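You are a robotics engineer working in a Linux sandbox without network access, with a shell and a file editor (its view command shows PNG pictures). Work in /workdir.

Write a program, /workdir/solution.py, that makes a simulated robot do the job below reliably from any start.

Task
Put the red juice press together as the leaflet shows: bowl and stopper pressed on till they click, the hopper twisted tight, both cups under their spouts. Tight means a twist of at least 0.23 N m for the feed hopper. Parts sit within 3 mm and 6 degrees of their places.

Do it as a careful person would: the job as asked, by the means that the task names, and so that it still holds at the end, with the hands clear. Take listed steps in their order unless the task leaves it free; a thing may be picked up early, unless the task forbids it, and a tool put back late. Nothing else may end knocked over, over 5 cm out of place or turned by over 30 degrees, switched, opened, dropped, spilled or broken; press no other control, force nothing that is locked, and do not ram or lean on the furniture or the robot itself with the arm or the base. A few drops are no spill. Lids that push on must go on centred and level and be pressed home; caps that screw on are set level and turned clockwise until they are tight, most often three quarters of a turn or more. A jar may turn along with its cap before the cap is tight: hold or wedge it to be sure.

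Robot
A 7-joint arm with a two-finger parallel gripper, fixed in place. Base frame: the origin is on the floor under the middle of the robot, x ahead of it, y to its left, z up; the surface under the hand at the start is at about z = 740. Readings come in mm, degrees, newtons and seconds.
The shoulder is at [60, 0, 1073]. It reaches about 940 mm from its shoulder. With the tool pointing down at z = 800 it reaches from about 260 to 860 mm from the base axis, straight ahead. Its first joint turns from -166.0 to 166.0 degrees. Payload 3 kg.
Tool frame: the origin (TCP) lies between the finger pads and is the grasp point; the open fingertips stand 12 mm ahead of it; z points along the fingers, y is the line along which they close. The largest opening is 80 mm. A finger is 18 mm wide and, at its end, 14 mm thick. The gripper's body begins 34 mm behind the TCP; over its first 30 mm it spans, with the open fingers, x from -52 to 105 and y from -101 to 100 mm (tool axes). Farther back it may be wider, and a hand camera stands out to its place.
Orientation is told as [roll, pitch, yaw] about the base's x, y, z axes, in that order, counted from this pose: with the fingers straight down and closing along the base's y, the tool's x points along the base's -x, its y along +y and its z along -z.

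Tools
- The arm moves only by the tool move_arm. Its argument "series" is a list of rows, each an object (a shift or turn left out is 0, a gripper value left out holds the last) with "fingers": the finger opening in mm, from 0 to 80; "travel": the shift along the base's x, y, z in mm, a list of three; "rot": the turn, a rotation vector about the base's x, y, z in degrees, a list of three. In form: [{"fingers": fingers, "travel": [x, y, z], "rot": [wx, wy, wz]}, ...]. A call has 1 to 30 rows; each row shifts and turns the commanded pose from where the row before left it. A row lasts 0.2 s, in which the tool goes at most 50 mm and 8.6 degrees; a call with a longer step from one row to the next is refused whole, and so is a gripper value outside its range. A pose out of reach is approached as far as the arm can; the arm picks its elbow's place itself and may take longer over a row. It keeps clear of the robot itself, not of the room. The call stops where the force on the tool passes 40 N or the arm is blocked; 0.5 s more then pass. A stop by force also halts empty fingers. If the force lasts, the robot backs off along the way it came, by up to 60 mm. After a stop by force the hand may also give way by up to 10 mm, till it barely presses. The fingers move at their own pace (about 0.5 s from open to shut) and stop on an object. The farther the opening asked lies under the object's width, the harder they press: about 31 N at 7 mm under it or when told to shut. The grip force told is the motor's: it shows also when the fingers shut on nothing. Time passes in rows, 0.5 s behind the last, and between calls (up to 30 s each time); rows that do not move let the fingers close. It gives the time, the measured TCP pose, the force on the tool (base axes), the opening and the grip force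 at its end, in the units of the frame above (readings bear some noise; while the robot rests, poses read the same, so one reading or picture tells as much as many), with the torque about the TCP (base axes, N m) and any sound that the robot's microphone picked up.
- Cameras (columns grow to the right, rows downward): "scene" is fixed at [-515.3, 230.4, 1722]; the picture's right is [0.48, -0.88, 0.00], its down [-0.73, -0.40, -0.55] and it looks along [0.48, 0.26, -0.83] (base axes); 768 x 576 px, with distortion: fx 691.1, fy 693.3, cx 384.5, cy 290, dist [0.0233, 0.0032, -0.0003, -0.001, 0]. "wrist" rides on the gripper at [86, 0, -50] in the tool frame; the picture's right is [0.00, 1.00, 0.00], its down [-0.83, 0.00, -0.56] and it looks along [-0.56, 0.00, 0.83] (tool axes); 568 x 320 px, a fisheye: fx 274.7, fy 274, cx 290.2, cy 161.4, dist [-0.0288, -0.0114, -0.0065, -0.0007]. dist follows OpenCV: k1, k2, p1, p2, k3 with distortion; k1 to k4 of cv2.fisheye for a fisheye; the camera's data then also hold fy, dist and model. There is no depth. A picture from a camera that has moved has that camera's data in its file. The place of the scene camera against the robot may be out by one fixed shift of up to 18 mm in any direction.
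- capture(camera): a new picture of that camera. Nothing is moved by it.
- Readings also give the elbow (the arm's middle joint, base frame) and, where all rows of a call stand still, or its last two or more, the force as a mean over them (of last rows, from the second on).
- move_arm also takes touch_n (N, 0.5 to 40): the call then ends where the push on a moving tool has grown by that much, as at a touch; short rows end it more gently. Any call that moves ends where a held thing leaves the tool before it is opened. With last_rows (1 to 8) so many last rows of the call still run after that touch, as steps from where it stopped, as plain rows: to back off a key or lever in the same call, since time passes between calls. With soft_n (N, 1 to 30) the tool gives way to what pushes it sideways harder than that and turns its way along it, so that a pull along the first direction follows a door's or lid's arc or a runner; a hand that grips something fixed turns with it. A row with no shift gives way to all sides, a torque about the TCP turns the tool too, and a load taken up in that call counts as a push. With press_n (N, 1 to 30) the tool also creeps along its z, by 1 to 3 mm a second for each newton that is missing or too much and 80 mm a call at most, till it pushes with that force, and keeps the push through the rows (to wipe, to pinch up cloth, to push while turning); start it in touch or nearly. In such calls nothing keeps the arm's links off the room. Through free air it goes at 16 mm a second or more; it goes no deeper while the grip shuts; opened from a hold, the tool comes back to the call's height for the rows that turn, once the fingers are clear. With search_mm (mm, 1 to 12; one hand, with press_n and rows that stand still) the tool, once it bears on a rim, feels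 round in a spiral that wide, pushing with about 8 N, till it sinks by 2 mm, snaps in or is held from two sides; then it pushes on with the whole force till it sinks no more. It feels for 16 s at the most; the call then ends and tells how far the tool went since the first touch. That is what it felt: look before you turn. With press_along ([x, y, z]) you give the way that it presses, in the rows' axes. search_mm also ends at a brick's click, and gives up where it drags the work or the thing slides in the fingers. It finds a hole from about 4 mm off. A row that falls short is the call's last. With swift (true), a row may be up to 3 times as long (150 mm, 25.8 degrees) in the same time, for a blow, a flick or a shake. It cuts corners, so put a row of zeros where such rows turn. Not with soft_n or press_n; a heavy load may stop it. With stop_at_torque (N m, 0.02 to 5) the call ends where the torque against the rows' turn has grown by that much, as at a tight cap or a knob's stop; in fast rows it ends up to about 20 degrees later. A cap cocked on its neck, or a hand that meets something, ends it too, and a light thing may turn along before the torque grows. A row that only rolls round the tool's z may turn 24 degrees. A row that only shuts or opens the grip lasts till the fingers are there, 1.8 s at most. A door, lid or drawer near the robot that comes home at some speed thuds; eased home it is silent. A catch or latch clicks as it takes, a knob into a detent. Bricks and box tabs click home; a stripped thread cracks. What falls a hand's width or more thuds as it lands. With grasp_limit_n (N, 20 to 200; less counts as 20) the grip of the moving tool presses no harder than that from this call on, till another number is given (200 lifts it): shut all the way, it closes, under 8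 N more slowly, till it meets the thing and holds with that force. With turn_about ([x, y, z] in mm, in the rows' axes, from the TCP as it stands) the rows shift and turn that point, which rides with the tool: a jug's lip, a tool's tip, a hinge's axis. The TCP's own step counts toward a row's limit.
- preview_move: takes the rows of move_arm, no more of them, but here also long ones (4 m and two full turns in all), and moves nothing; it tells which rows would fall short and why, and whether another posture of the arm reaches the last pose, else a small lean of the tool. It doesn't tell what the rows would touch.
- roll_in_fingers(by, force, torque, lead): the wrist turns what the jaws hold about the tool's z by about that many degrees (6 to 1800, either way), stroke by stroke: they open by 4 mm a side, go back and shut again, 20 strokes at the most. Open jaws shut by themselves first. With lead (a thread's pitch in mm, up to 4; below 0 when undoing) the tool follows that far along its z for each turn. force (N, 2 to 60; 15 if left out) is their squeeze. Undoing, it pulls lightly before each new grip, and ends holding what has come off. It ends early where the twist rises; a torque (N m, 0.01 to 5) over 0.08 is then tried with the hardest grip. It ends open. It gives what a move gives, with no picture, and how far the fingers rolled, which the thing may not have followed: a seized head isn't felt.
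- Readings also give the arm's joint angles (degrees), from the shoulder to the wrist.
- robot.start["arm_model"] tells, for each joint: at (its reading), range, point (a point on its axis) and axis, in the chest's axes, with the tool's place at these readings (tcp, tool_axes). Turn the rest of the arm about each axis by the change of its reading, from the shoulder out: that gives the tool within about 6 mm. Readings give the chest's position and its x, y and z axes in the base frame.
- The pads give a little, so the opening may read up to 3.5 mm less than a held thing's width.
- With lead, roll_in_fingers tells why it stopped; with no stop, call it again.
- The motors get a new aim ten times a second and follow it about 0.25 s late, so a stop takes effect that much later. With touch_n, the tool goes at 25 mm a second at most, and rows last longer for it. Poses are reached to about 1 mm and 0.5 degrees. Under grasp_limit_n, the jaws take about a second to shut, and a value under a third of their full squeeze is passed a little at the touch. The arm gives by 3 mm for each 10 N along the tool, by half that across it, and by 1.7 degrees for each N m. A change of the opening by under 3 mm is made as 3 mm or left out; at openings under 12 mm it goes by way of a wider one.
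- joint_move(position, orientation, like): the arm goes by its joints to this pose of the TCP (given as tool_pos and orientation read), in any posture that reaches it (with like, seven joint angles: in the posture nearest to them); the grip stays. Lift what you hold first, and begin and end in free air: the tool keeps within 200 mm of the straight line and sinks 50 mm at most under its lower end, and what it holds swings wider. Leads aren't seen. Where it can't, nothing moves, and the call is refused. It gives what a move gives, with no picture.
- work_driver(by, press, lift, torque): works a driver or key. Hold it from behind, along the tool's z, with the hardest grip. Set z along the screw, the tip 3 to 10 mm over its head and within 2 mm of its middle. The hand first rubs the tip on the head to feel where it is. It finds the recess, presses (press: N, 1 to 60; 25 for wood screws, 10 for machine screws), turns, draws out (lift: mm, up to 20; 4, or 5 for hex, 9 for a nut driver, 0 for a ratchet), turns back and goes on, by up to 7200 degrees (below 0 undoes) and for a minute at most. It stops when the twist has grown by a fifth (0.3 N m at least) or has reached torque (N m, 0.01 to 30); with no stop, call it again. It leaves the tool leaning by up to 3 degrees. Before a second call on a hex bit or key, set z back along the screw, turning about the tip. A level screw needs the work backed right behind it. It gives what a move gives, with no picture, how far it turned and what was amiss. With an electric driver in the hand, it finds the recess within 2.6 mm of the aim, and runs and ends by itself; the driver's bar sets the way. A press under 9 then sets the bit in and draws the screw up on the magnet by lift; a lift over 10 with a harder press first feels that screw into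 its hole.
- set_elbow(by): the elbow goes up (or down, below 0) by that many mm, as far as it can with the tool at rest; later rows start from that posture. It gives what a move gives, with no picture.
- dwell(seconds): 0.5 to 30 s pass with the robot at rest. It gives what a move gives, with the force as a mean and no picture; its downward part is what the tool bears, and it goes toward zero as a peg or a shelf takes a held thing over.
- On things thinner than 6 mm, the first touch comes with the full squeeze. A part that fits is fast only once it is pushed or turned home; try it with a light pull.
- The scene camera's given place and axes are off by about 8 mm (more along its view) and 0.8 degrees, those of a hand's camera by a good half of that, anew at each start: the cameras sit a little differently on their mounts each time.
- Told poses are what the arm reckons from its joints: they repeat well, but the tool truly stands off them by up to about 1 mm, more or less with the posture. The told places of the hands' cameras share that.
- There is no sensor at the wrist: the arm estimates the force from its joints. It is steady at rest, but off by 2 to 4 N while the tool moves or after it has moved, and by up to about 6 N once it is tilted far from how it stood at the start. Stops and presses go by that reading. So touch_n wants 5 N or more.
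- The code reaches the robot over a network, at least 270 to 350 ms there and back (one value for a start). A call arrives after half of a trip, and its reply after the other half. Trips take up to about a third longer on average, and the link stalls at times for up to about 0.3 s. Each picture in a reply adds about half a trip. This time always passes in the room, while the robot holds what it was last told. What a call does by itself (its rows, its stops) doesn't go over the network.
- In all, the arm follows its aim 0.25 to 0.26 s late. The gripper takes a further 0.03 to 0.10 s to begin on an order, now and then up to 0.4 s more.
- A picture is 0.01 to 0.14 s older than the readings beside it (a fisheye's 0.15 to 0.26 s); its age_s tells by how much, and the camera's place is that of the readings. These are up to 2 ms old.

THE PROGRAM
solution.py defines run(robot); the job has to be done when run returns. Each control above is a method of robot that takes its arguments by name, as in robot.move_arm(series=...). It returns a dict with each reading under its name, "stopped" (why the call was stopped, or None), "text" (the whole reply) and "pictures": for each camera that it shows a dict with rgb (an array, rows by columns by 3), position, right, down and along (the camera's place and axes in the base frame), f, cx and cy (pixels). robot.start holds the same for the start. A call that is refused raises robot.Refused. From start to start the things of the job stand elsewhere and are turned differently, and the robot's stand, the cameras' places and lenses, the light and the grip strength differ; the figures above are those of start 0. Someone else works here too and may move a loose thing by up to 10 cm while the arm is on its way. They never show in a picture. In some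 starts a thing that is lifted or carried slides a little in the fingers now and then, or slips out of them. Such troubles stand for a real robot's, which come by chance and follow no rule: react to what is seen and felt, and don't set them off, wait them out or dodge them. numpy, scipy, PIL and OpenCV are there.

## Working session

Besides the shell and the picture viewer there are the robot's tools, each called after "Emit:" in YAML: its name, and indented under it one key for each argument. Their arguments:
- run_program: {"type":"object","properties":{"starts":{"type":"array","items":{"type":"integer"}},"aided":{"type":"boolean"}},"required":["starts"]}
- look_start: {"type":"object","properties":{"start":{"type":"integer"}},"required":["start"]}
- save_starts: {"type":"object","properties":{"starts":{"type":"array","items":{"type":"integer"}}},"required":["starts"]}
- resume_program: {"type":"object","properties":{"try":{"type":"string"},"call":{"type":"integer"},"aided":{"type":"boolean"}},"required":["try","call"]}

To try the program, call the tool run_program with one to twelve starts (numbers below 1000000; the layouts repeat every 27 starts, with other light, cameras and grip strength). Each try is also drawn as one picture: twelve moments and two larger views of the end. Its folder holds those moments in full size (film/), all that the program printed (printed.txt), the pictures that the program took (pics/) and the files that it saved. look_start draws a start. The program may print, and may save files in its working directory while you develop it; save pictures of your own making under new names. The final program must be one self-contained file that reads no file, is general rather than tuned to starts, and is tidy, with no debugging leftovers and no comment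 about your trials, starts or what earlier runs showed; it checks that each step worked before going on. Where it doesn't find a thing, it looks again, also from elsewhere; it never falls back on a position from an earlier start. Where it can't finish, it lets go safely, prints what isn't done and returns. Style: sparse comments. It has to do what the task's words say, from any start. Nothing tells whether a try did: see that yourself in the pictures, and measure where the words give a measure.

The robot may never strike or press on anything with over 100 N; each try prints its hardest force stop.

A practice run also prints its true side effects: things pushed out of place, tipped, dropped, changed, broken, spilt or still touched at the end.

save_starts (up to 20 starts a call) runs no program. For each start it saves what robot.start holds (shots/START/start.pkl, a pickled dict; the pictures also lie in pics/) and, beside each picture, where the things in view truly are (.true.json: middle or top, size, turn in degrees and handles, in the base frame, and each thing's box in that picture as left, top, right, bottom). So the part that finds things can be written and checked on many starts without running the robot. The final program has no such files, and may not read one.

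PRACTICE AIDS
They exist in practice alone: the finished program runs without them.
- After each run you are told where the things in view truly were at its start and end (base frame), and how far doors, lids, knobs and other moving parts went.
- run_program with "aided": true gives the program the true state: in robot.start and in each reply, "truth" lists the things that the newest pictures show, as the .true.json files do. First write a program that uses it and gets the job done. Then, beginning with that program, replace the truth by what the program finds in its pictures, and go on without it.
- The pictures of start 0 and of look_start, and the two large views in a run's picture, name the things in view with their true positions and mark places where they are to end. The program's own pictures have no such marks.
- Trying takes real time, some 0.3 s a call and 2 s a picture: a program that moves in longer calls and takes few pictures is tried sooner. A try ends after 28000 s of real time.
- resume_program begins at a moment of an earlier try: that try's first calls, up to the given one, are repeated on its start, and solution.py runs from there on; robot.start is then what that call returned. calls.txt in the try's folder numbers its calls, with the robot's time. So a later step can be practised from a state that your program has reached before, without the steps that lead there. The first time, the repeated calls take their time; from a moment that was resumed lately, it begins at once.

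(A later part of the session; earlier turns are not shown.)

```bash
cd /workdir; cat src/5_arm.py src/6_parts.py src/7_bench.py; cat dev/build.sh; cat dev/sub.py
```

```text
# ---------------------------------------------------------------- the arm

class Kinematics:
    def __init__(self, start):
        model, chest = start['arm_model'], np.array(start['chest axes']).T
        self.zero, self.range = np.array(model['at']), np.array(model['range'])
        self.points = np.array(model['point']) @ chest.T + start['chest position']
        self.axes = unit(np.array(model['axis']) @ chest.T)
        self.tcp = chest @ model['tcp'] + start['chest position']
        self.tool = chest @ np.array(model['tool_axes']).T
        self.shoulder = self.points[0]

    def forward(self, joints):
        R, t, points, axes = np.tile(np.eye(3), (len(joints), 1, 1)), np.zeros((len(joints), 3)), [], []
        for point, axis, angle in zip(self.points, self.axes, (joints - self.zero).T):
            points.append(R @ point + t)
            axes.append(R @ axis)
            R = R @ turn(angle[:, None] * axis)
            t = points[-1] - R @ point
        return R @ self.tcp + t, R @ self.tool, np.stack(points, 1), np.stack(axes, 1)

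    def links(self, joints):
        tcp, tool, points, axes = self.forward(joints)
        forearm = points[:, 5, None] - FOREARM[:, :1] * axes[:, 4, None] + FOREARM[:, 1:] * axes[:, 5, None]
        return np.concatenate([forearm, tcp[:, None] - tool[:, None, :, 2] * [[200], [250]]], 1)

    def solve(self, poses):
        """Elbow-up postures for the poses, and how many degrees each has to spare (below 0: out of reach)."""
        place, axes = poses[:, :3, 3], poses[:, :3, :3]
        joints = np.tile([0.0, 25, 0, 105, 0, 50, 0], (len(poses), 1))
        joints[:, 0] = heading(place - self.shoulder)
        joints[:, 6] = wrap(joints[:, 0] - yaw_and_swing(axes)[0], -45)
        for step in range(24):
            tcp, tool, points, hinges = self.forward(joints)
            error = np.c_[(place - tcp) / 300, np.radians(turn_of(axes @ tool.transpose(0, 2, 1)))]
            J = np.concatenate([np.cross(hinges, tcp[:, None] - points) / 300, hinges], 2).transpose(0, 2, 1)
            pull = -np.radians(joints) * [0, 0, 0.5, 0, 0.15, 0, 0] * (step < 18)
            wanted = error[..., None] - J @ pull[..., None]
            move = pull + (J.transpose(0, 2, 1) @ np.linalg.solve(J @ J.transpose(0, 2, 1) + 2e-4 * np.eye(6), wanted))[..., 0]
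            joints = joints + np.degrees(move * np.minimum(1, 0.4 / (np.abs(move).max(1, keepdims=True) + 1e-9)))
            joints[:, 3] = np.maximum(joints[:, 3], 30)
        low, high = self.range.T.copy()
        low[3:6], high[4] = (38, -100, 6), 100
        spare = np.minimum(joints - low, high - joints).min(1) - 4
        return joints, np.where(np.linalg.norm(error, axis=1) < 0.005, spare, -90)


class Arm:
    def __init__(self, robot):
        self.robot, self.kinematics = robot, Kinematics(robot.start)
        self.reply, self.held_width, self.snaps, self.popped = robot.start, None, 0, False
        self.aim = self.tool

    @property
    def tool(self):
        axes = Rotation.from_euler('xyz', self.reply['orientation'], degrees=True).as_matrix()
        return pose(self.reply['tool_pos'], axes @ FINGERS_DOWN)

    @property
    def force(self):
        return np.array(self.reply['ft_force'])

    def bearing(self, place):
        return heading(place - self.kinematics.shoulder)

    def distance(self, place):
        return np.linalg.norm((place - self.kinematics.shoulder)[..., :2], axis=-1)

    def listen(self, reply):
        """A catch snaps as it takes and pops as it opens."""
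        heard = str(reply.get('heard'))
        self.snaps += 'snap' in heard
        self.popped |= 'pop' in heard
        return reply

    def capture(self, camera):
        return self.listen(self.robot.capture(camera=camera))['pictures'][camera]

    def note(self, reply):
        self.reply = self.listen(reply)
        if reply['stopped'] or any(key.startswith('out of reach') for key in reply):
            self.aim = self.tool
        if self.held_width is not None and ('left the tool' in str(reply['stopped']) or abs(reply['opening'] - self.held_width) > 2.8):
            self.held_width = None
            raise Trouble('it slipped out of the fingers')
        return reply['stopped']

    def rows_to(self, poses, speed):
        rows, last = [], self.aim
        for T in poses:
            shift, spin = T[:3, 3] - last[:3, 3], turn_of(T[:3, :3] @ last[:3, :3].T)
            # Far round to the side, the elbow needs time to keep clear of the robot's body.
            slower = 2 if abs(self.bearing(T[:3, 3])) > 105 else 1
            count = int(slower * max(np.linalg.norm(shift) / speed, np.linalg.norm(spin) / 8.5)) + 1
            rows += [{'travel': (shift / count).tolist(), 'rot': (spin / count).tolist()}] * count
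            last = T
        return rows

    def move(self, *poses, speed=40, **options):
        """Goes straight from pose to pose; tells why it stopped, if it did."""
        rows = self.rows_to(poses, speed)
        if 'fingers' in options:
            rows[0] = dict(rows[0], fingers=float(options.pop('fingers')))
        self.aim = poses[-1]
        for first in range(0, len(rows), 30):
            if self.note(self.robot.move_arm(series=rows[first:first + 30], **options)):
                break
        return self.reply['stopped']

    def touch(self, place, speed, force=6):
        """Goes straight for the place, without turning; tells whether something stopped it."""
        start, way = self.aim, unit(place - self.aim[:3, 3])
        stopped = self.move(pose(place, start[:3, :3]), speed=speed, touch_n=force)
        if "row's line" in str(stopped):
            self.aim = shifted(start, way * (way @ (self.tool - start)[:3, 3]))
        return bool(stopped)

    def sync(self, tool):
        """In free air the tool stands at its aim, so a reading corrects what is known of that."""
        share = 0.5 if self.is_at(self.aim, 1.5) else 1.0
        spin = turn(share * turn_of(tool[:3, :3] @ self.aim[:3, :3].T))
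        self.aim = pose((self.aim + share * (tool - self.aim))[:3, 3], spin @ self.aim[:3, :3])

    def raise_elbow(self):
        """The elbow drifts sideways over many moves, but the room for the forearm is judged with it up."""
        joints = np.array([self.reply['joint angles'], self.kinematics.solve(self.aim[None])[0][0]])
        elbows = self.kinematics.forward(joints)[2][:, 3]
        # With the upper arm near the vertical, this would turn the shoulder half round.
        if apart(*elbows) > 60 and joints[:, 1].min() > 15:
            self.note(self.robot.set_elbow(by=100))

    def fingers(self, opening):
        """Moves the fingers and waits till they rest."""
        for _ in range(4):
            before = self.reply['opening']
            self.note(self.robot.move_arm(series=[{'fingers': float(opening)}]))
            if min(abs(self.reply['opening'] - before), abs(self.reply['opening'] - opening)) < 0.6:
                break

    def pushing(self):
        """The way to press so that the yielding arm pushes straight down."""
        return unit(polar(-0.13, self.bearing(self.aim[:3, 3]), -1))

    def bear_down(self, force):
        """Pushes down from a touch, up to that force or till a catch takes."""
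        snaps, idle = self.snaps, self.force[2]
        for _ in range(12):
            missing = min(force + idle, 35) - self.force[2]
            if missing < 2 or self.snaps > snaps or self.move(shifted(self.aim, self.pushing() * min(missing / 2.6, 3)), speed=2):
                break
        debug('pressed', self.tool[2, 3], self.force, self.snaps > snaps, self.force @ polar(1, self.bearing(self.aim[:3, 3])), self.distance(self.aim[:3, 3]))

    def press_home(self):
        start = self.aim
        self.bear_down(33)
        self.move(pose([*start[:2, 3], self.tool[2, 3] + 0.5], start[:3, :3]), speed=5)

    def pull_up(self, height):
        goal = self.tool[2, 3] + height
        for _ in range(14):
            if self.tool[2, 3] > goal or self.move(shifted(self.aim, -2 * self.pushing()), speed=1):
                break

    def twist(self, angle, axis, force, torque, pace=3.0):
        """Turns the tool round an upright axis while it presses down; tells whether the torque stopped it."""
        count = int(np.ceil(abs(angle) / pace))
        poses = [turned(self.aim, angle * (i + 1) / count, axis) for i in range(count)]
        stopped = self.move(*poses, press_n=force, press_along=self.pushing().tolist(), stop_at_torque=torque)
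        debug('twisted', self.tool, self.force, self.reply['torque'], str(stopped)[:30])
        return 'torque' in str(stopped)

    def ease_off(self):
        """Takes the push off after a twist."""
        for _ in range(4):
            if self.force[2] > 4:
                self.move(shifted(self.aim, -self.pushing() * (self.force[2] - 1) / 2.4), speed=5)
        self.aim = self.tool

    def can_follow(self, poses):
        rows = self.rows_to(poses, 400)
        try:
            return 'would fall short' not in self.listen(self.robot.preview_move(series=self.merged(rows)))
        except self.robot.Refused:
            return False

    @staticmethod
    def merged(rows):
        """Joins equal rows into long ones."""
        groups = []
        for row in rows:
            if groups and groups[-1][0] is row:
                groups[-1][1] += 1
            else:
                groups.append([row, 1])
        return [{key: [v * count for v in row[key]] for key in row} for row, count in groups]

    def arc(self, start, goal, fineness=1):
        """Poses on a curve round the shoulder, turning the way that the last joint allows."""
        ends, shoulder = [], self.kinematics.shoulder
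        joint7 = self.reply['joint angles'][6]
        for T, middle in ((start, -joint7), (goal, 45)):
            yaw, tip = yaw_and_swing(T[:3, :3])
            bearing = self.bearing(T[:3, 3])
            ends.append(np.r_[self.distance(T[:3, 3]), bearing, T[2, 3], wrap(yaw - bearing, middle), tip])
        count = int(fineness * (np.abs(ends[1] - ends[0])[:4] / [120, 12, 120, 40]).max()) + 1
        return [pose(polar(*v[:3]) + shoulder * [1, 1, 0], turn(v[4:]) @ tool_axes(v[1] + v[3]))
                for v in np.linspace(*ends, count + 1)[1:]]

    def change_posture(self, T, like=None):
        angles = Rotation.from_matrix(T[:3, :3] @ FINGERS_DOWN).as_euler('xyz', degrees=True)
        options = {} if like is None else {'like': like.tolist()}
        try:
            reply = self.robot.joint_move(position=T[:3, 3].tolist(), orientation=angles.tolist(), **options)
        except self.robot.Refused:
            return False
        self.aim = T
        return not self.note(reply)

    def is_at(self, T, within=4.0):
        return (np.linalg.norm(self.tool[:3, 3] - T[:3, 3]) < within
                and np.linalg.norm(turn_of(self.tool[:3, :3] @ T[:3, :3].T)) < within)


# ---------------------------------------------------------------- the parts

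class Grip:
    """A place on a part for the pads, which meet it so far ahead of the TCP. Inner grips spread the fingers."""

    def __init__(self, height, width, cost=0.0, radius=0.0, ahead=0.0, inner=False):
        self.height, self.width, self.cost, self.radius, self.ahead, self.inner = height, width, cost, radius, ahead, inner
        self.loose = width - 22 if inner else min(80, width + 20)
        self.tight = min(80, width + 9) if inner else 0

    def grasp(self, lean):
        return backed(pose((0, self.radius, self.height), tool_axes(0, lean)), self.ahead)

    def suits(self, shape, lean):
        T = self.grasp(lean)
        coming = min(shape.distance(carry(backed(T, by), hand_skin(self.loose, 3))).min() for by in (0, 8, 16, 28))
        holding = shape.distance(carry(T, hand_skin(self.width + (-9 if self.inner else 7), 3))).min()
        return coming > 2 and holding > 0 and (abs(lean) <= 25 or not self.inner)


class Part:
    """The seat is its place on the motor; it comes into that from so far above. Rests are the tilts that it can lie at."""

    def __init__(self, name, shape, seat=(0, 0, 0), entry=0, grips=(), rests=(), plain=None):
        self.name, self.shape, self.seat, self.entry, self.grips, self.rests = name, shape, pose(seat), entry, grips, rests
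        self.plain, self.is_keyed = plain or shape, shape is BOWL
        self.rim = {BOWL: 2, STRAINER: 4, AUGER: 17, STOPPER: 5}.get(shape, entry)
        self.pose, self.home, self.lost_at, self.seated, self.failed_grasps, self.misses = None, None, None, False, [], 0
        self.clicks = shape in (BOWL, STOPPER)
        self.is_fast = not self.clicks and shape is not HOPPER

    @property
    def middle(self):
        return carry(self.pose, self.shape.middle)

    @property
    def least_score(self):
        """The longer it is missed, the poorer a match will do."""
        return max(0.1 - 0.012 * self.misses, 0.05)

    @cached_property
    def holds(self):
        leans = np.r_[-170:-50:10, -50:50:5, 50:181:10]
        return [(grip, lean) for grip in self.grips for lean in leans if grip.suits(self.plain, lean)]

    def spin_for(self, grasp):
        """The turn round its own axis, if that is free, which brings the pads onto the y axis of a goal."""
        return pose(axes=rz(0 if self.is_keyed else 90 - heading(grasp[:3, 1])))


def wall_grips(height, radius, thickness, cost, ahead=3):
    return [Grip(height, thickness, cost, side * radius, ahead) for side in (-1, 1)]


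def leaflet_steps():
    cup = [Grip(49, 55.6), Grip(57, 56.2, 0.7), Grip(64, 56.4, 1.5), Grip(36, 54.6, 1), Grip(10, 52.6, 4)]
    bowl = [Grip(74, 75.8, ahead=6, inner=True), Grip(75, 75.8, 1, ahead=7, inner=True), *wall_grips(75, 53.9, 3.2, 8)]
    cage = [Grip(62, 65.9, ahead=5, inner=True), *wall_grips(63, 48.6, 4.7, 8), *wall_grips(3, 48.6, 4.7, 10)]
    strainer = [Grip(69, 51, ahead=3.5, inner=True), *wall_grips(69, 42.1, 6.2, 8), Grip(12, 69, 10, ahead=4)]
    return [
        Part('juice cup', JUICE_CUP, (*GREEN_RING, 12), 7, cup, (88, 180)),
        Part('pulp cup', PULP_CUP, (*GREY_RING, 12), 7, cup, (88, 180)),
        Part('bowl', BOWL, (0, 0, 98), 30, bowl, (90, 180), PLAIN_BOWL),
        Part('wiper cage', CAGE, (0, 0, 103), 77, cage, (90, 180)),
        Part('strainer', STRAINER, (0, 0, 103), 77, strainer, (79, 180)),
        Part('auger', AUGER, (0, 0, 111), 69, [Grip(66, 13.5, ahead=4), Grip(67, 13.5, 1, ahead=6), Grip(22, 55, 6, ahead=4)], (70, 90, 116), PLAIN_AUGER),
        Part('hopper', HOPPER, (0, 0, 172), 10, [Grip(54, 48.3), Grip(70, 55, 6, ahead=3)], (118,)),
        Part('pusher', PUSHER, (0, 0, 188), 58, [Grip(73, 26.8, ahead=4), Grip(74, 26.8, 1, ahead=6), Grip(30, 38.6, 5), Grip(8, 38.6, 6)], (80, 130, 180)),
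        Part('stopper', STOPPER, (*SOCKET, 117), 8, [Grip(19, 17.6, ahead=3.5), Grip(19, 17.6, 3, ahead=6), Grip(12.5, 17.6, 6, ahead=10.5)], (90, 180))]


# ---------------------------------------------------------------- what stands where

def best_of(scored):
< truncated lines 300-363 >
..._RADIUS)
            allowed = (clear > room) & (beside > 15) & (out < 165 + np.maximum(self.outside(tools[good, :3, 3]), 0))
            costs = ((lean[good] / 15) ** 2 + (room + 14 - clear) / 4 + (50 - beside) / 10 + np.maximum(12 - spare, 0) / 4
                     + np.maximum(out - 60, 0) / 12 + 3 * np.maximum(floor + 3.5 - lowest[good], 0))
            cost[good] = np.where(allowed, costs, np.inf)
        return cost

    def viewpoints(self, point, count, distance, body, subject=None, aside=0.0):
        """Tool poses from which the camera sees the point from different sides."""
        bearing, tools, costs = heading(point - self.kinematics.shoulder), [], []
        for yaw, lean, further in product(range(-90, 200, 30), (-14, 0, 14), (0, 60, 140)):
            R = tool_axes(bearing + yaw, lean)
            sight = R @ unit(CAMERA[:3, 2] + [0, aside, 0])
            tools.append(pose(point - (distance + further) * sight - R @ CAMERA[:3, 3], R))
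            costs.append(further / 35)
        tools = np.array(tools)
        eyes = carry(tools, CAMERA[None, :3, 3])
        sights = eyes[:, 0] - point
        costs = costs + self.judge(tools, body, floor=850, room=25) + np.where(self.outside(carry(tools, body[::7])).max(1) > 90, np.inf, 0)
        if subject:
            target = subject.middle + subject.shape.middle / 2
            costs += 7 * (self.clearance(target + (eyes - target) * np.linspace(0.1, 1, 40)[:, None], subject) < 4)
        chosen = []
        while len(chosen) < count and np.isfinite(costs).any():
            chosen.append(costs.argmin())
            costs += 8 * np.exp(-(between(sights, sights[chosen[-1]]) / 35) ** 2)
            costs[chosen[-1]] = np.inf
        return [tools[i] for i in sorted(chosen)]

    def detect(self, part, views, centre, reach, any_way_up=True, ruled_out=()):
        """The best match for the part within reach of the centre, as a score and a pose."""
        shape, shifts = part.plain, grid(80, 8)
        stances = [(0, 0)]
        if any_way_up:
            stances += [(tilt, h) for tilt in (15, *part.rests) for h in range(0, 360, {15: 60, 180: 360}.get(tilt, 20))]
        tiles = grid(reach + 70, 160) + [*centre[:2], 745]
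        tiles = tiles[apart(tiles[:, :2], self.kinematics.shoulder[:2]) < 1020]
        if not len(tiles):
            return 0.0, None
        places = (tiles[:, None] + shifts).reshape(-1, 3)
        scores = np.array([np.concatenate([scan(shape, shifted(shape.resting(*stance), tile), shifts, views, 3) for tile in tiles])
                           for stance in stances])
        scores[:, (apart(places[:, :2], centre[:2]) > reach) | ~self.is_free(part, places + shape.middle)] = 0
        for place in ruled_out:
            scores[:, apart(places[:, :2], place[:2]) < 30] = 0
        found, least = [(0.0, None)], max(0.55 * scores.max(), 0.04)
        for attempt in range(12):
            which, where = np.unravel_index((scores if attempt else scores[:1]).argmax(), scores.shape)
            if scores[which, where] > (least if attempt else 0.04) and (attempt < 5 or best_of(found)[0] < 0.15):
                scores[np.ix_(alike(stances, stances[which]), apart(places, places[where]) < 30)] = 0
                found.append(self.settle(part, views, places[where], *stances[which]))
        score, T = best_of(found)
        if score and any_way_up:
            place = np.r_[carry(T, shape.middle)[:2], 745]
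            scores = np.array([scan(shape, shifted(shape.resting(*stance), place), grid(12, 2) + UP * z, views, 2).max()
                               for stance in stances for z in (-4, 3)]).reshape(-1, 2).max(1)
            scores += [tilt % 180 == 0 for tilt, _ in stances]
            for _ in range(4):
                stance = stances[scores.argmax()]
                scores[alike(stances, stance)] = 0
                found.append(self.settle(part, views, place, *stance))
        return best_of(found)

    def is_free(self, part, places):
        """Where the middle of a loose part may be: not at the robot, inside another part or behind the leaflet."""
        free = np.hypot(*places[:, :2].T) > 290
        for other in self.parts:
            if other is not part and other.pose is not None:
                free &= apart(places, other.middle) > 0.55 * other.shape.size
        if self.leaflet.pose is not None:
            free &= (np.abs(carry(inverse(self.leaflet.pose), places)[:, :2] - [0, 80]) > [220, 170]).any(1)
        return free

    def plausible(self, part, T):
        """How far a match there is believed."""
        middle, skin = carry(T, part.plain.middle), carry(T, part.plain.skin[::5])
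        sunk = skin[:, 2].min() < TABLE - 8 or MOTOR.distance(carry(inverse(self.motor.pose), skin)).min() < -4
        if sunk or not self.is_free(part, middle[None])[0]:
            return 0.0
        return 0.6 if apart(middle[:2], self.motor.middle[:2]) < 100 else 1.0

    def settle(self, part, views, place, tilt, towards):
        """The score and the exact pose of a part that lies about so."""
        shape, tilt = part.plain, tilt * (tilt > 30)
        if tilt % 180:
            stances = [(tilt + more, towards + by, z) for more, by, z in product((-7, 0, 7), (-10, 0, 10), (TABLE, BOARD))]
        else:
            stances = [(tilt, 0, TABLE), (tilt, 0, BOARD)]
            stances += [(tilt + more, h, TABLE) for more in (8, 17) if more > shape.least_tilt for h in range(0, 360, 45)]
        _, T = best_match(shape, [shifted(shape.resting(t, h), [*place[:2], z]) for t, h, z in stances], grid(12, 3), views, 2)
        T, quality = self.refine(part, self.spin(part, T, views), nearest_views(views, place, 6))
        # The head of an upturned stopper alone passes for an upright one; an upright bowl passes for an upturned one.
        weight = {STOPPER: 2.9, PLAIN_BOWL: 1.6}.get(shape, 2) if T[2, 2] < -0.9 else 2
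        score = max(match(either, T, views) for either in {shape, part.shape})
        return weight * quality * score * self.plausible(part, T), T

    @staticmethod
    def spin(part, T, views):
        """Finds the turn round its own axis of a part that is not round."""
        if part.shape.is_round:
            return T
        return best_match(part.shape, [T @ pose(axes=rz(yaw)) for yaw in range(0, 360, 10)], grid(3, 3), views, 2)[1]

    def detect_on_press(self, part, views):
        """The score and the pose of the part in its seat or, if that matches clearly better, cocked or caught above it."""
        seat, middle = self.seat(part), pose(part.plain.middle)
        cocked = [seat @ middle @ pose(axes=turn(polar(tilt, towards))) @ inverse(middle)
                  for tilt, towards in [(0, 0), *product((10, 22), range(0, 360, 45))]]
        shifts = np.vstack([grid(12, 3) + UP * z for z in range(3, part.entry + 16, 3)])
        found = []
        for T, play, weight in ((seat, 1, 1), (best_match(part.plain, cocked, shifts, views, 2)[1], 3, 0.7)):
            T, quality = fit(part.shape, self.spin(part, T, views), views, [play] * 5 + [0 if part.shape.is_round else 5], (4, 3))
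            if part.is_keyed:
                T, quality = fit_turn(part.shape, T, views)
            found.append((2 * weight * quality * match(part.shape, T, views), T))
            debug('on press', part, T, quality, found[-1][0])
        return best_of(found)

    def is_seated(self, part, T):
        off = inverse(self.seat(part)) @ T
        shift = carry(off, part.shape.middle) - part.shape.middle
        return (np.hypot(*shift[:2]) < 3 and abs(shift[2]) < (5.5 if part.shape is HOPPER else 3.5) and between(off[:3, 2], UP) < 5
                and not (part.is_keyed and abs(heading(off[:3, 0])) > 4))

    @staticmethod
    def refine(part, T, views, reaches=(6, 3)):
        """Fits a loose part; one that is nearly level is taken to stand flat on the table or a board."""
        shape, twist = part.shape, 0 if part.shape.is_round else 5
        T, quality = fit(shape, T, views, [3, 3, 3, 4, 4, twist], reaches, frame=T[:3, :3])
        if part.is_keyed:
            T, quality = fit_turn(shape, T, views)
        up = UP * np.sign(T[2, 2])
        if between(T[:3, 2], up) < shape.least_tilt:
            axes, middle = turn(swing(T[:3, 2], up)) @ T[:3, :3], carry(T, shape.middle)
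            level = TABLE if middle[2] - shape.middle[2] < (TABLE + BOARD) / 2 - 1 else BOARD
            if abs(middle[2] - shape.middle[2] - level) < 6:
                middle[2] = level + shape.middle[2]
            return fit(shape, pose(middle - axes @ shape.middle, axes), views, [3, 3, 0.3, 0, 0, twist], (3, 3))
        return T, quality

    def plan(self, part, goals, rise, steepest=180):
        """A grip, the tool's pose on the part and one of the goals, such that it can be taken and put there."""
        yaws = heading(part.pose[2, :3]) + np.arange(0, 360, 15)
        holds = [(grip, lean, yaw) for grip, lean in part.holds if abs(lean) <= steepest for yaw in yaws]
        grasps = np.array([pose(axes=rz(yaw)) @ grip.grasp(lean) for grip, lean, yaw in holds])
        costs = np.array([grip.cost + (min(abs(lean), 45) / 20) ** 2 for grip, lean, _ in holds])
        tools = part.pose @ grasps
        for tool in part.failed_grasps:
            costs += 6 * (np.linalg.norm(turn_of(tools[:, :3, :3] @ tool[:3, :3].T), axis=1) < 25)
        for grip in part.grips:
            these = np.array([hold[0] is grip for hold in holds])
            costs[these] += self.judge(tools[these], hand_skin(grip.loose), part, carry(part.pose, part.shape.skin)[:, 2].min(), rise=120)
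        order = [i for i in np.argsort(costs) if np.isfinite(costs[i])]
        if not part.is_keyed:
            order = list({holds[i][:2]: i for i in reversed(order)}.values())
            order.sort(key=costs.__getitem__)
        best, batch = (np.inf, None), 240 // max(len(goals), 1)
        for first in range(0, len(order) * bool(goals), batch):
            some = order[first:first + batch]
            if costs[some[0]] + min(extra for _, extra in goals) + 1 > best[0]:
                break
            for grip in {holds[i][0] for i in some}:
                spins = {i: part.spin_for(grasps[i]) for i in some if holds[i][0] is grip}
                pairs = [(i, goal @ spin, extra) for i, spin in spins.items() for goal, extra in goals]
                totals = self.judge_places(part, grip, np.array([goal @ grasps[i] for i, goal, _ in pairs]), rise)
                totals += [costs[i] + extra for i, _, extra in pairs]
                i, goal, _ = pairs[totals.argmin()]
                best = min(best, (totals.min(), (grip, grasps[i], goal)), key=lambda entry: entry[0])
        return best[1]

    def judge_places(self, part, grip, tools, rise):
        tools = tools + np.outer([0, 0, 7 if part.shape is CAGE else 1, 0], [0, 0, 0, 1])
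        return self.judge(tools, hand_skin(grip.loose), part, TABLE, rise=rise)

    def seat_goals(self, part):
        return [(self.seat(part) @ pose(axes=rz(yaw)), 0.0) for yaw in range(0, 360, 360 if part.is_keyed else 15)]

    def seats_in_reach(self, motor):
        """Whether the hand gets at the seats beside the axis, in their turn, with the motor standing so."""
        trial = copy(self)
        trial.motor, trial.parts = copy(self.motor), []
        trial.motor.pose = motor
        for part in self.parts:
            if part.seat[:2, 3].any():
                grip = part.grips[0]
                grasps = [grip.grasp(lean) for hold, lean in part.holds if hold is grip and abs(lean) <= 35]
                tools = np.array([goal @ grasp for goal, _ in trial.seat_goals(part) for grasp in grasps])
                if not np.isfinite(trial.judge_places(part, grip, tools, part.entry + 40)).any():
                    return False
            trial.parts.append(copy(part))
            trial.parts[-1].pose = trial.seat(part)
        return True

    def free_places(self, part):
        """A few places on the table with room for the part, and their costs."""
        homes = np.array([p.home for p in self.parts if p.home is not None])[:, :2]
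        edges = ConvexHull(np.vstack([homes, self.motor.middle[:2]])).equations
        places = grid(700, 35)[:, :2] + self.motor.pose[:2, 3]
        places = np.vstack([homes, places[(places @ edges[:, :2].T + edges[:, 2]).max(1) < -45]])
        room = self.clearance(np.insert(places, 2, BOARD + 20, 1)[:, None], part, 160) - part.shape.size
        costs = np.where(room > 10, np.maximum(90 - room, 0) / 20 + apart(places[:, None], homes).min(1) / 40
                         + ((apart(places, self.kinematics.shoulder[:2]) - 580) / 130) ** 2, np.inf)
        for _ in range(4):
            if np.isfinite(costs).any():
                best = costs.argmin()
                yield np.r_[places[best], BOARD], costs[best]
                costs[apart(places, places[best]) < 80] = np.inf

    def rest_goals(self, part, tilt, short=0):
        """Poses on the table at that tilt, or so far short of it; a lying part should lie handy for being set up."""
        spots = [(pose(place, rz(h)), cost) for place, cost in self.free_places(part) for h in range(0, 360, 30)]
        onward = np.full(len(spots), 30.0 if tilt else 0.0)
        for grip, lean in part.holds:
            if tilt and spots and 40 <= lean <= 50 and not grip.inner:
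                lying = [part.shape.resting(tilt, 0, yaw) @ grip.grasp(lean) for yaw in (0, 180)]
                costs = self.judge(np.array([spot @ tool for spot, _ in spots for tool in lying]), hand_skin(grip.loose), part, TABLE + 6, 10, 120)
                onward = np.minimum(onward, costs.reshape(-1, 2).min(1))
        stances = [part.shape.resting(tilt + short, 0, yaw) for yaw in ((0, 180) if tilt + short else (0,))]
        return [(spot @ stance, cost + more) for (spot, cost), more in zip(spots, onward) for stance in stances]

    def plan_aside(self, part):
        """A plan for putting the part down, upright or as near to that as the hand can turn it in one go."""
        tilt = between(part.pose[:3, 2], UP)
        rests = [(0, share * part.shape.safe_tilt) for share in (0, 0.5, 1)]
        rests += [(rest, short) for rest in part.rests for short in (0, 12, 24) if rest + short < min(tilt + 15, 180)]
        return next(filter(None, (self.plan(part, self.rest_goals(part, *rest), 60) for rest in rests)), None)
cd /workdir; cat src/*.py dev/harness.py $1 > solution.py; python -m pyflakes solution.py 2>/dev/null; python -c "import ast;ast.parse(open('solution.py').read())"
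def sub(p,a,b):
    p='/workdir/src/'+[f for f in __import__('os').listdir('/workdir/src') if f.startswith(str(p))][0]
    s=open(p).read(); assert s.count(a)==1,(p,a,s.count(a)); open(p,'w').write(s.replace(a,b))
def between_(p,a,b,new):
    p='/workdir/src/'+[f for f in __import__('os').listdir('/workdir/src') if f.startswith(str(p))][0]
    s=open(p).read(); i=s.index(a); j=s.index(b,i) if b else len(s); open(p,'w').write(s[:i]+new+s[j:])
```

```bash
cd /workdir; sed -n 300,325p src/8_job.py; echo ------; sed -n 1,80p src/7_bench.py; echo -----; cat dev/harness.py; cat dev/sum.sh
```

```text
        if arm.reply['opening'] > arm.held_width + 0.6:
            self.lower(part.pose)
            self.let_go()
            raise Trouble('it slides in the fingers')

    def let_go(self):
        arm, part = self.arm, self.held
        part.pose, self.held, arm.held_width = arm.tool @ self.in_hand, None, None
        arm.fingers(self.grip.loose)
        arm.sync(arm.tool)
        arm.move(backed(arm.aim, 45), speed=12)

    def height_over(self, goal):
        return (self.arm.tool @ self.in_hand)[2, 3] - goal[2, 3]

    def bring(self, goal, height):
        """Holds the part that high over the goal; gives the picture taken there."""
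        self.travel(shifted(goal, UP * height) @ inverse(self.in_hand), [goal @ inverse(self.in_hand)])
        return self.inspect()

    def square_up(self, goal, height):
        tool = goal @ inverse(self.in_hand)
        if not np.isfinite(self.bench.judge_places(self.held, self.grip, shifted(tool, UP * 4)[None], 0)[0]):
            raise Trouble('it has slid too far in the fingers')
        self.arm.move(shifted(tool, UP * height), speed=10)

------


# ---------------------------------------------------------------- what stands where

def best_of(scored):
    return max(scored, key=lambda entry: entry[0])


def alike(stances, stance):
    return [max(tilt, stance[0]) < 30 or (tilt == stance[0] and abs(wrap(towards - stance[1])) < 50) for tilt, towards in stances]


class Bench:
    def __init__(self, kinematics):
        self.kinematics, self.area = kinematics, None
        self.motor, self.leaflet, self.parts = Part('motor', MOTOR), Part('leaflet', LEAFLET), leaflet_steps()
        self.bowl, self.hopper, self.pusher, self.stopper = (p for p in self.parts if p.shape in (BOWL, HOPPER, PUSHER, STOPPER))

    def things(self, but=None):
        return [thing for thing in (self.motor, self.leaflet, *self.parts) if thing.pose is not None and thing is not but]

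    def seat(self, part):
        return self.motor.pose @ part.seat

    def is_on_press(self, part):
        return part.pose is not None and apart(part.middle[:2], self.seat(part)[:2, 3]) < 25

    def shift_motor(self, T):
        for part in self.parts:
            if self.is_on_press(part):
                part.pose = T @ inverse(self.motor.pose) @ part.pose
        self.motor.pose = T

    def fence(self, points):
        """The hand keeps over the area between the shoulder and these points, as walls may stand beyond it."""
        self.area = ConvexHull(np.vstack([points, self.kinematics.shoulder])[:, :2]).equations

    def outside(self, points):
        return (points[..., :2] @ self.area[:, :2].T + self.area[:, 2]).max(-1)

    def clearance(self, points, but=None, most=40):
        """For each set of points, how near it comes to any thing."""
        nearest = np.full(points.shape[:-1], most, np.float32)
        low, high = points.min(-2), points.max(-2)
        for thing in self.things(but):
            middle, size = thing.middle, thing.shape.size + most
            for i in np.flatnonzero(apart(np.clip(middle, low, high), middle) < size):
                near = apart(points[i], middle) < size
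                distance = thing.shape.distance(carry(inverse(thing.pose), points[i, near]))
                nearest[i, near] = np.minimum(nearest[i, near], distance)
        return nearest.min(-1)

    def arm_room(self, joints, but=None):
        return self.clearance(self.kinematics.links(joints), but, FOREARM_RADIUS + 50) - FOREARM_RADIUS

    def judge(self, tools, body, but=None, floor=BOARD, room=2.5, rise=0):
        """The cost of each tool pose; infinite if it is out of reach, also when raised, or the body has no room."""
        cost, lean = np.full(len(tools), np.inf), between(tools[:, :3, 2], -UP)
        lowest = tools[:, 2, 3] + (tools[:, 2, :3] @ body.T).min(1)
        good = np.flatnonzero((lean < 52) & (lowest > floor + 1))
        if len(good):
            raised = tools[good] + np.outer([0, 0, rise, 0], [0, 0, 0, 1])
            joints, spare = self.kinematics.solve(np.vstack([tools[good], raised]))
            spare = spare.reshape(2, -1).min(0)
            good, joints, spare = (a[spare > 0] for a in (good, joints[:len(good)], spare))
        if len(good):
            points = carry(np.float32(tools[good]), body)
            clear, beside = self.clearance(points, but, room + 14), self.arm_room(joints, but)
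            out = np.maximum(self.outside(points[:, ::7]).max(1), self.outside(self.kinematics.links(joints)).max(1) + FOREARM_RADIUS)
            allowed = (clear > room) & (beside > 15) & (out < 165 + np.maximum(self.outside(tools[good, :3, 3]), 0))
            costs = ((lean[good] / 15) ** 2 + (room + 14 - clear) / 4 + (50 - beside) / 10 + np.maximum(12 - spare, 0) / 4
                     + np.maximum(out - 60, 0) / 12 + 3 * np.maximum(floor + 3.5 - lowest[good], 0))
            cost[good] = np.where(allowed, costs, np.inf)
        return cost

    def viewpoints(self, point, count, distance, body, subject=None, aside=0.0):
        """Tool poses from which the camera sees the point from different sides."""
        bearing, tools, costs = heading(point - self.kinematics.shoulder), [], []
        for yaw, lean, further in product(range(-90, 200, 30), (-14, 0, 14), (0, 60, 140)):
            R = tool_axes(bearing + yaw, lean)
-----


# ================= development harness (not part of the final program)
import pickle as _pk, time as _tm
_TN={'juice cup':'juice cup','pulp cup':'pulp cup','bowl':'juicing bowl','wiper cage':'wiper cage','strainer':'strainer basket','auger':'auger','hopper':'feed hopper','pusher':'pusher','stopper':'spout stopper','motor':'juicer motor'}
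_S={'truth':{},'log':[],'job':None,'t0':_tm.process_time(),'n':0,'events':[]}
_F=open('debug.txt','w'); _T=open('trace.txt','w'); _print=print
def print(*a): _print(*a); _print(*a,file=_F,flush=True)
def _dbg(*a): _print(*a,file=_F,flush=True)
def _fmt(a,part):
    if isinstance(a,Part): return a.name
    if isinstance(a,np.ndarray) and a.shape==(4,4):
        s=f'<{a[:3,3].round(1)} {turn_of(a[:3,:3]).round(1) if a[2,2]>0 else np.r_[yaw_and_swing(a[:3,:3])[0],yaw_and_swing(a[:3,:3])[1][:2]].round(1)}'
        t=_S['truth'].get(_TN[part.name]) if part is not None and part.name in _TN else None
        if t and a[2,3]>500:
            off={'motor':[0,-27,64],'bowl':[0,-11,41]}.get(part.name,part.shape.middle)
            s+=f" err{(carry(a,np.array(off,float))-t['centre']).round(1)} tilt {between(a[:3,2],UP):.0f}/{t['tilt']}"+(f" yaw {wrap(heading(a[:3,0])-t['yaw']):.1f}" if part.name in('motor','bowl') else '')
        return s+'>'
    if isinstance(a,np.ndarray): return str(a.round(2))
    if isinstance(a,(float,np.floating)): return f'{a:.2f}'
    return str(a)
def debug(*args):
    job=_S['job']; part=next((a for a in args if isinstance(a,Part)),job.bench.motor if args[0] in('motor','calibrated','check motor') else None)
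    _S['events'].append((len(_S['log']),[a.name if isinstance(a,Part) else a.copy() if isinstance(a,np.ndarray) else a for a in args],None if job.in_hand is None else job.in_hand.copy(),[(t.pose,t.home,t.seated) for t in (job.bench.motor,job.bench.leaflet,*job.bench.parts)],job.bench.area))
    _dbg(f"  [{_S['n']} p{len(_S['log'])} {job.arm.reply['time']:.0f}s c{_tm.process_time()-_S['t0']:.0f}]",*[_fmt(a,part) for a in args])
def _watch(r):
    job=_S['job']
    if job is None or not job.held or 'tool_pos' not in r or not r.get('truth'): _S['rel']=None if job is None or not job.held else _S.get('rel'); return
    t=next((t for t in r['truth'] if t['name']==_TN[job.held.name]),None)
    if t is None: return
    R=Rotation.from_euler('xyz',r['orientation'],degrees=True).as_matrix()@FINGERS_DOWN; rel=(np.array(t['centre'])-r['tool_pos'])@R
    if _S.get('rel') is not None and apart(rel,_S['rel'])>2.5: _dbg('    SLIDE',job.held.name,_S['n'],(rel-_S['rel']).round(1),'tilt',t['tilt'],'z',t['centre'][2]); _S['rel']=rel
    if _S.get('rel') is None: _S['rel']=rel
class _Spy:
    def __init__(s,robot): s._r=robot; s.start=robot.start; s.Refused=robot.Refused
    def __getattr__(s,name):
        f=getattr(s._r,name)
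        def call(**kw):
            _S['n']+=1; r=f(**kw)
            if isinstance(r,dict):
                for t in r.get('truth',[]) or []: _S['truth'][t['name']]=t
                _watch(r)
                if 'tool_pos' in r:
                    tr={t['name']:t for t in r.get('truth',[]) or []}
                    _print(_S['n'],name,{k:v for k,v in kw.items() if k!='series'},np.round(np.sum([w.get('travel',[0,0,0]) for w in kw['series']],0),1) if 'series' in kw else '',f"t{r['time']:.1f}",r['tool_pos'],r['orientation'],'F',r['ft_force'],r['torque'],'o',r['opening'],'J',np.round(r['joint angles']).astype(int).tolist(),*[f"{k[-6:]} {tr[k]['centre']} {tr[k]['yaw']}/{tr[k]['tilt']}" for k in ('juicing bowl','feed hopper','spout stopper') if k in tr],r.get('heard') or '',file=_T,flush=True)
                if name=='capture':
                    a=_S['job'].arm; c=r['pictures'][kw['camera']]
                    _S['log'].append((kw['camera'],dict(c,rgb=cv2.imencode('.png',c['rgb'])[1]),r.get('truth',[]),a.tool,a.reply['opening']))
                if 'joint angles' in r and _S['job'] is not None:
                    j=np.array(r['joint angles']); K=_S['job'].arm.kinematics; room=_S['job'].bench.arm_room(j[None],_S['job'].held)[0]
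                    if room<5 or j[5]<3: _dbg('    POSTURE',j,'room',round(float(room)),_S['n'])
                if r.get('heard'): _dbg('    HEARD',r['heard'],_S['n'])
                if r.get('stopped') and 'as much as' not in r['stopped']: _dbg('    STOP',r['stopped'][:90],_S['n'])
                if name=="set_elbow": _dbg("    ELBOW",r["joint angles"],_S["n"])
                if name=="joint_move": _dbg('    joint_move',r['joint angles'])
                if name=='preview_move' and 'would fall short' in r: _dbg('    short:',str(r['would fall short'])[:150])
            return r
        return call
_run,_init=run,Job.__init__
def _init2(self,robot): _init(self,robot); _S['job']=self
Job.__init__=_init2
def run(robot):
    np.set_printoptions(suppress=True,linewidth=200)
    try: _run(_Spy(robot))
    finally: _pk.dump((_S['log'],_S['events'],_S['job'].mount,{k:v for k,v in robot.start.items() if k!='pictures'}),open('log2.pkl','wb'))
# usage: sum.sh NNN
for d in /workdir/runs/$1_*; do echo "== $(basename $d) $(grep -c lowered $d/debug.txt) lowerings; picks $(grep -c 'as seen' $d/debug.txt); $(grep -E 'HEARD|STOP|SLIDE|POSTURE|joint_move' $d/debug.txt | grep -v 'torque grew' | sed -E 's/ +/ /g; s/stopped in row [0-9]+: //; s/\[.*\]//' | cut -c1-42 | tr '\n' ';' | cut -c1-420)"; done
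```

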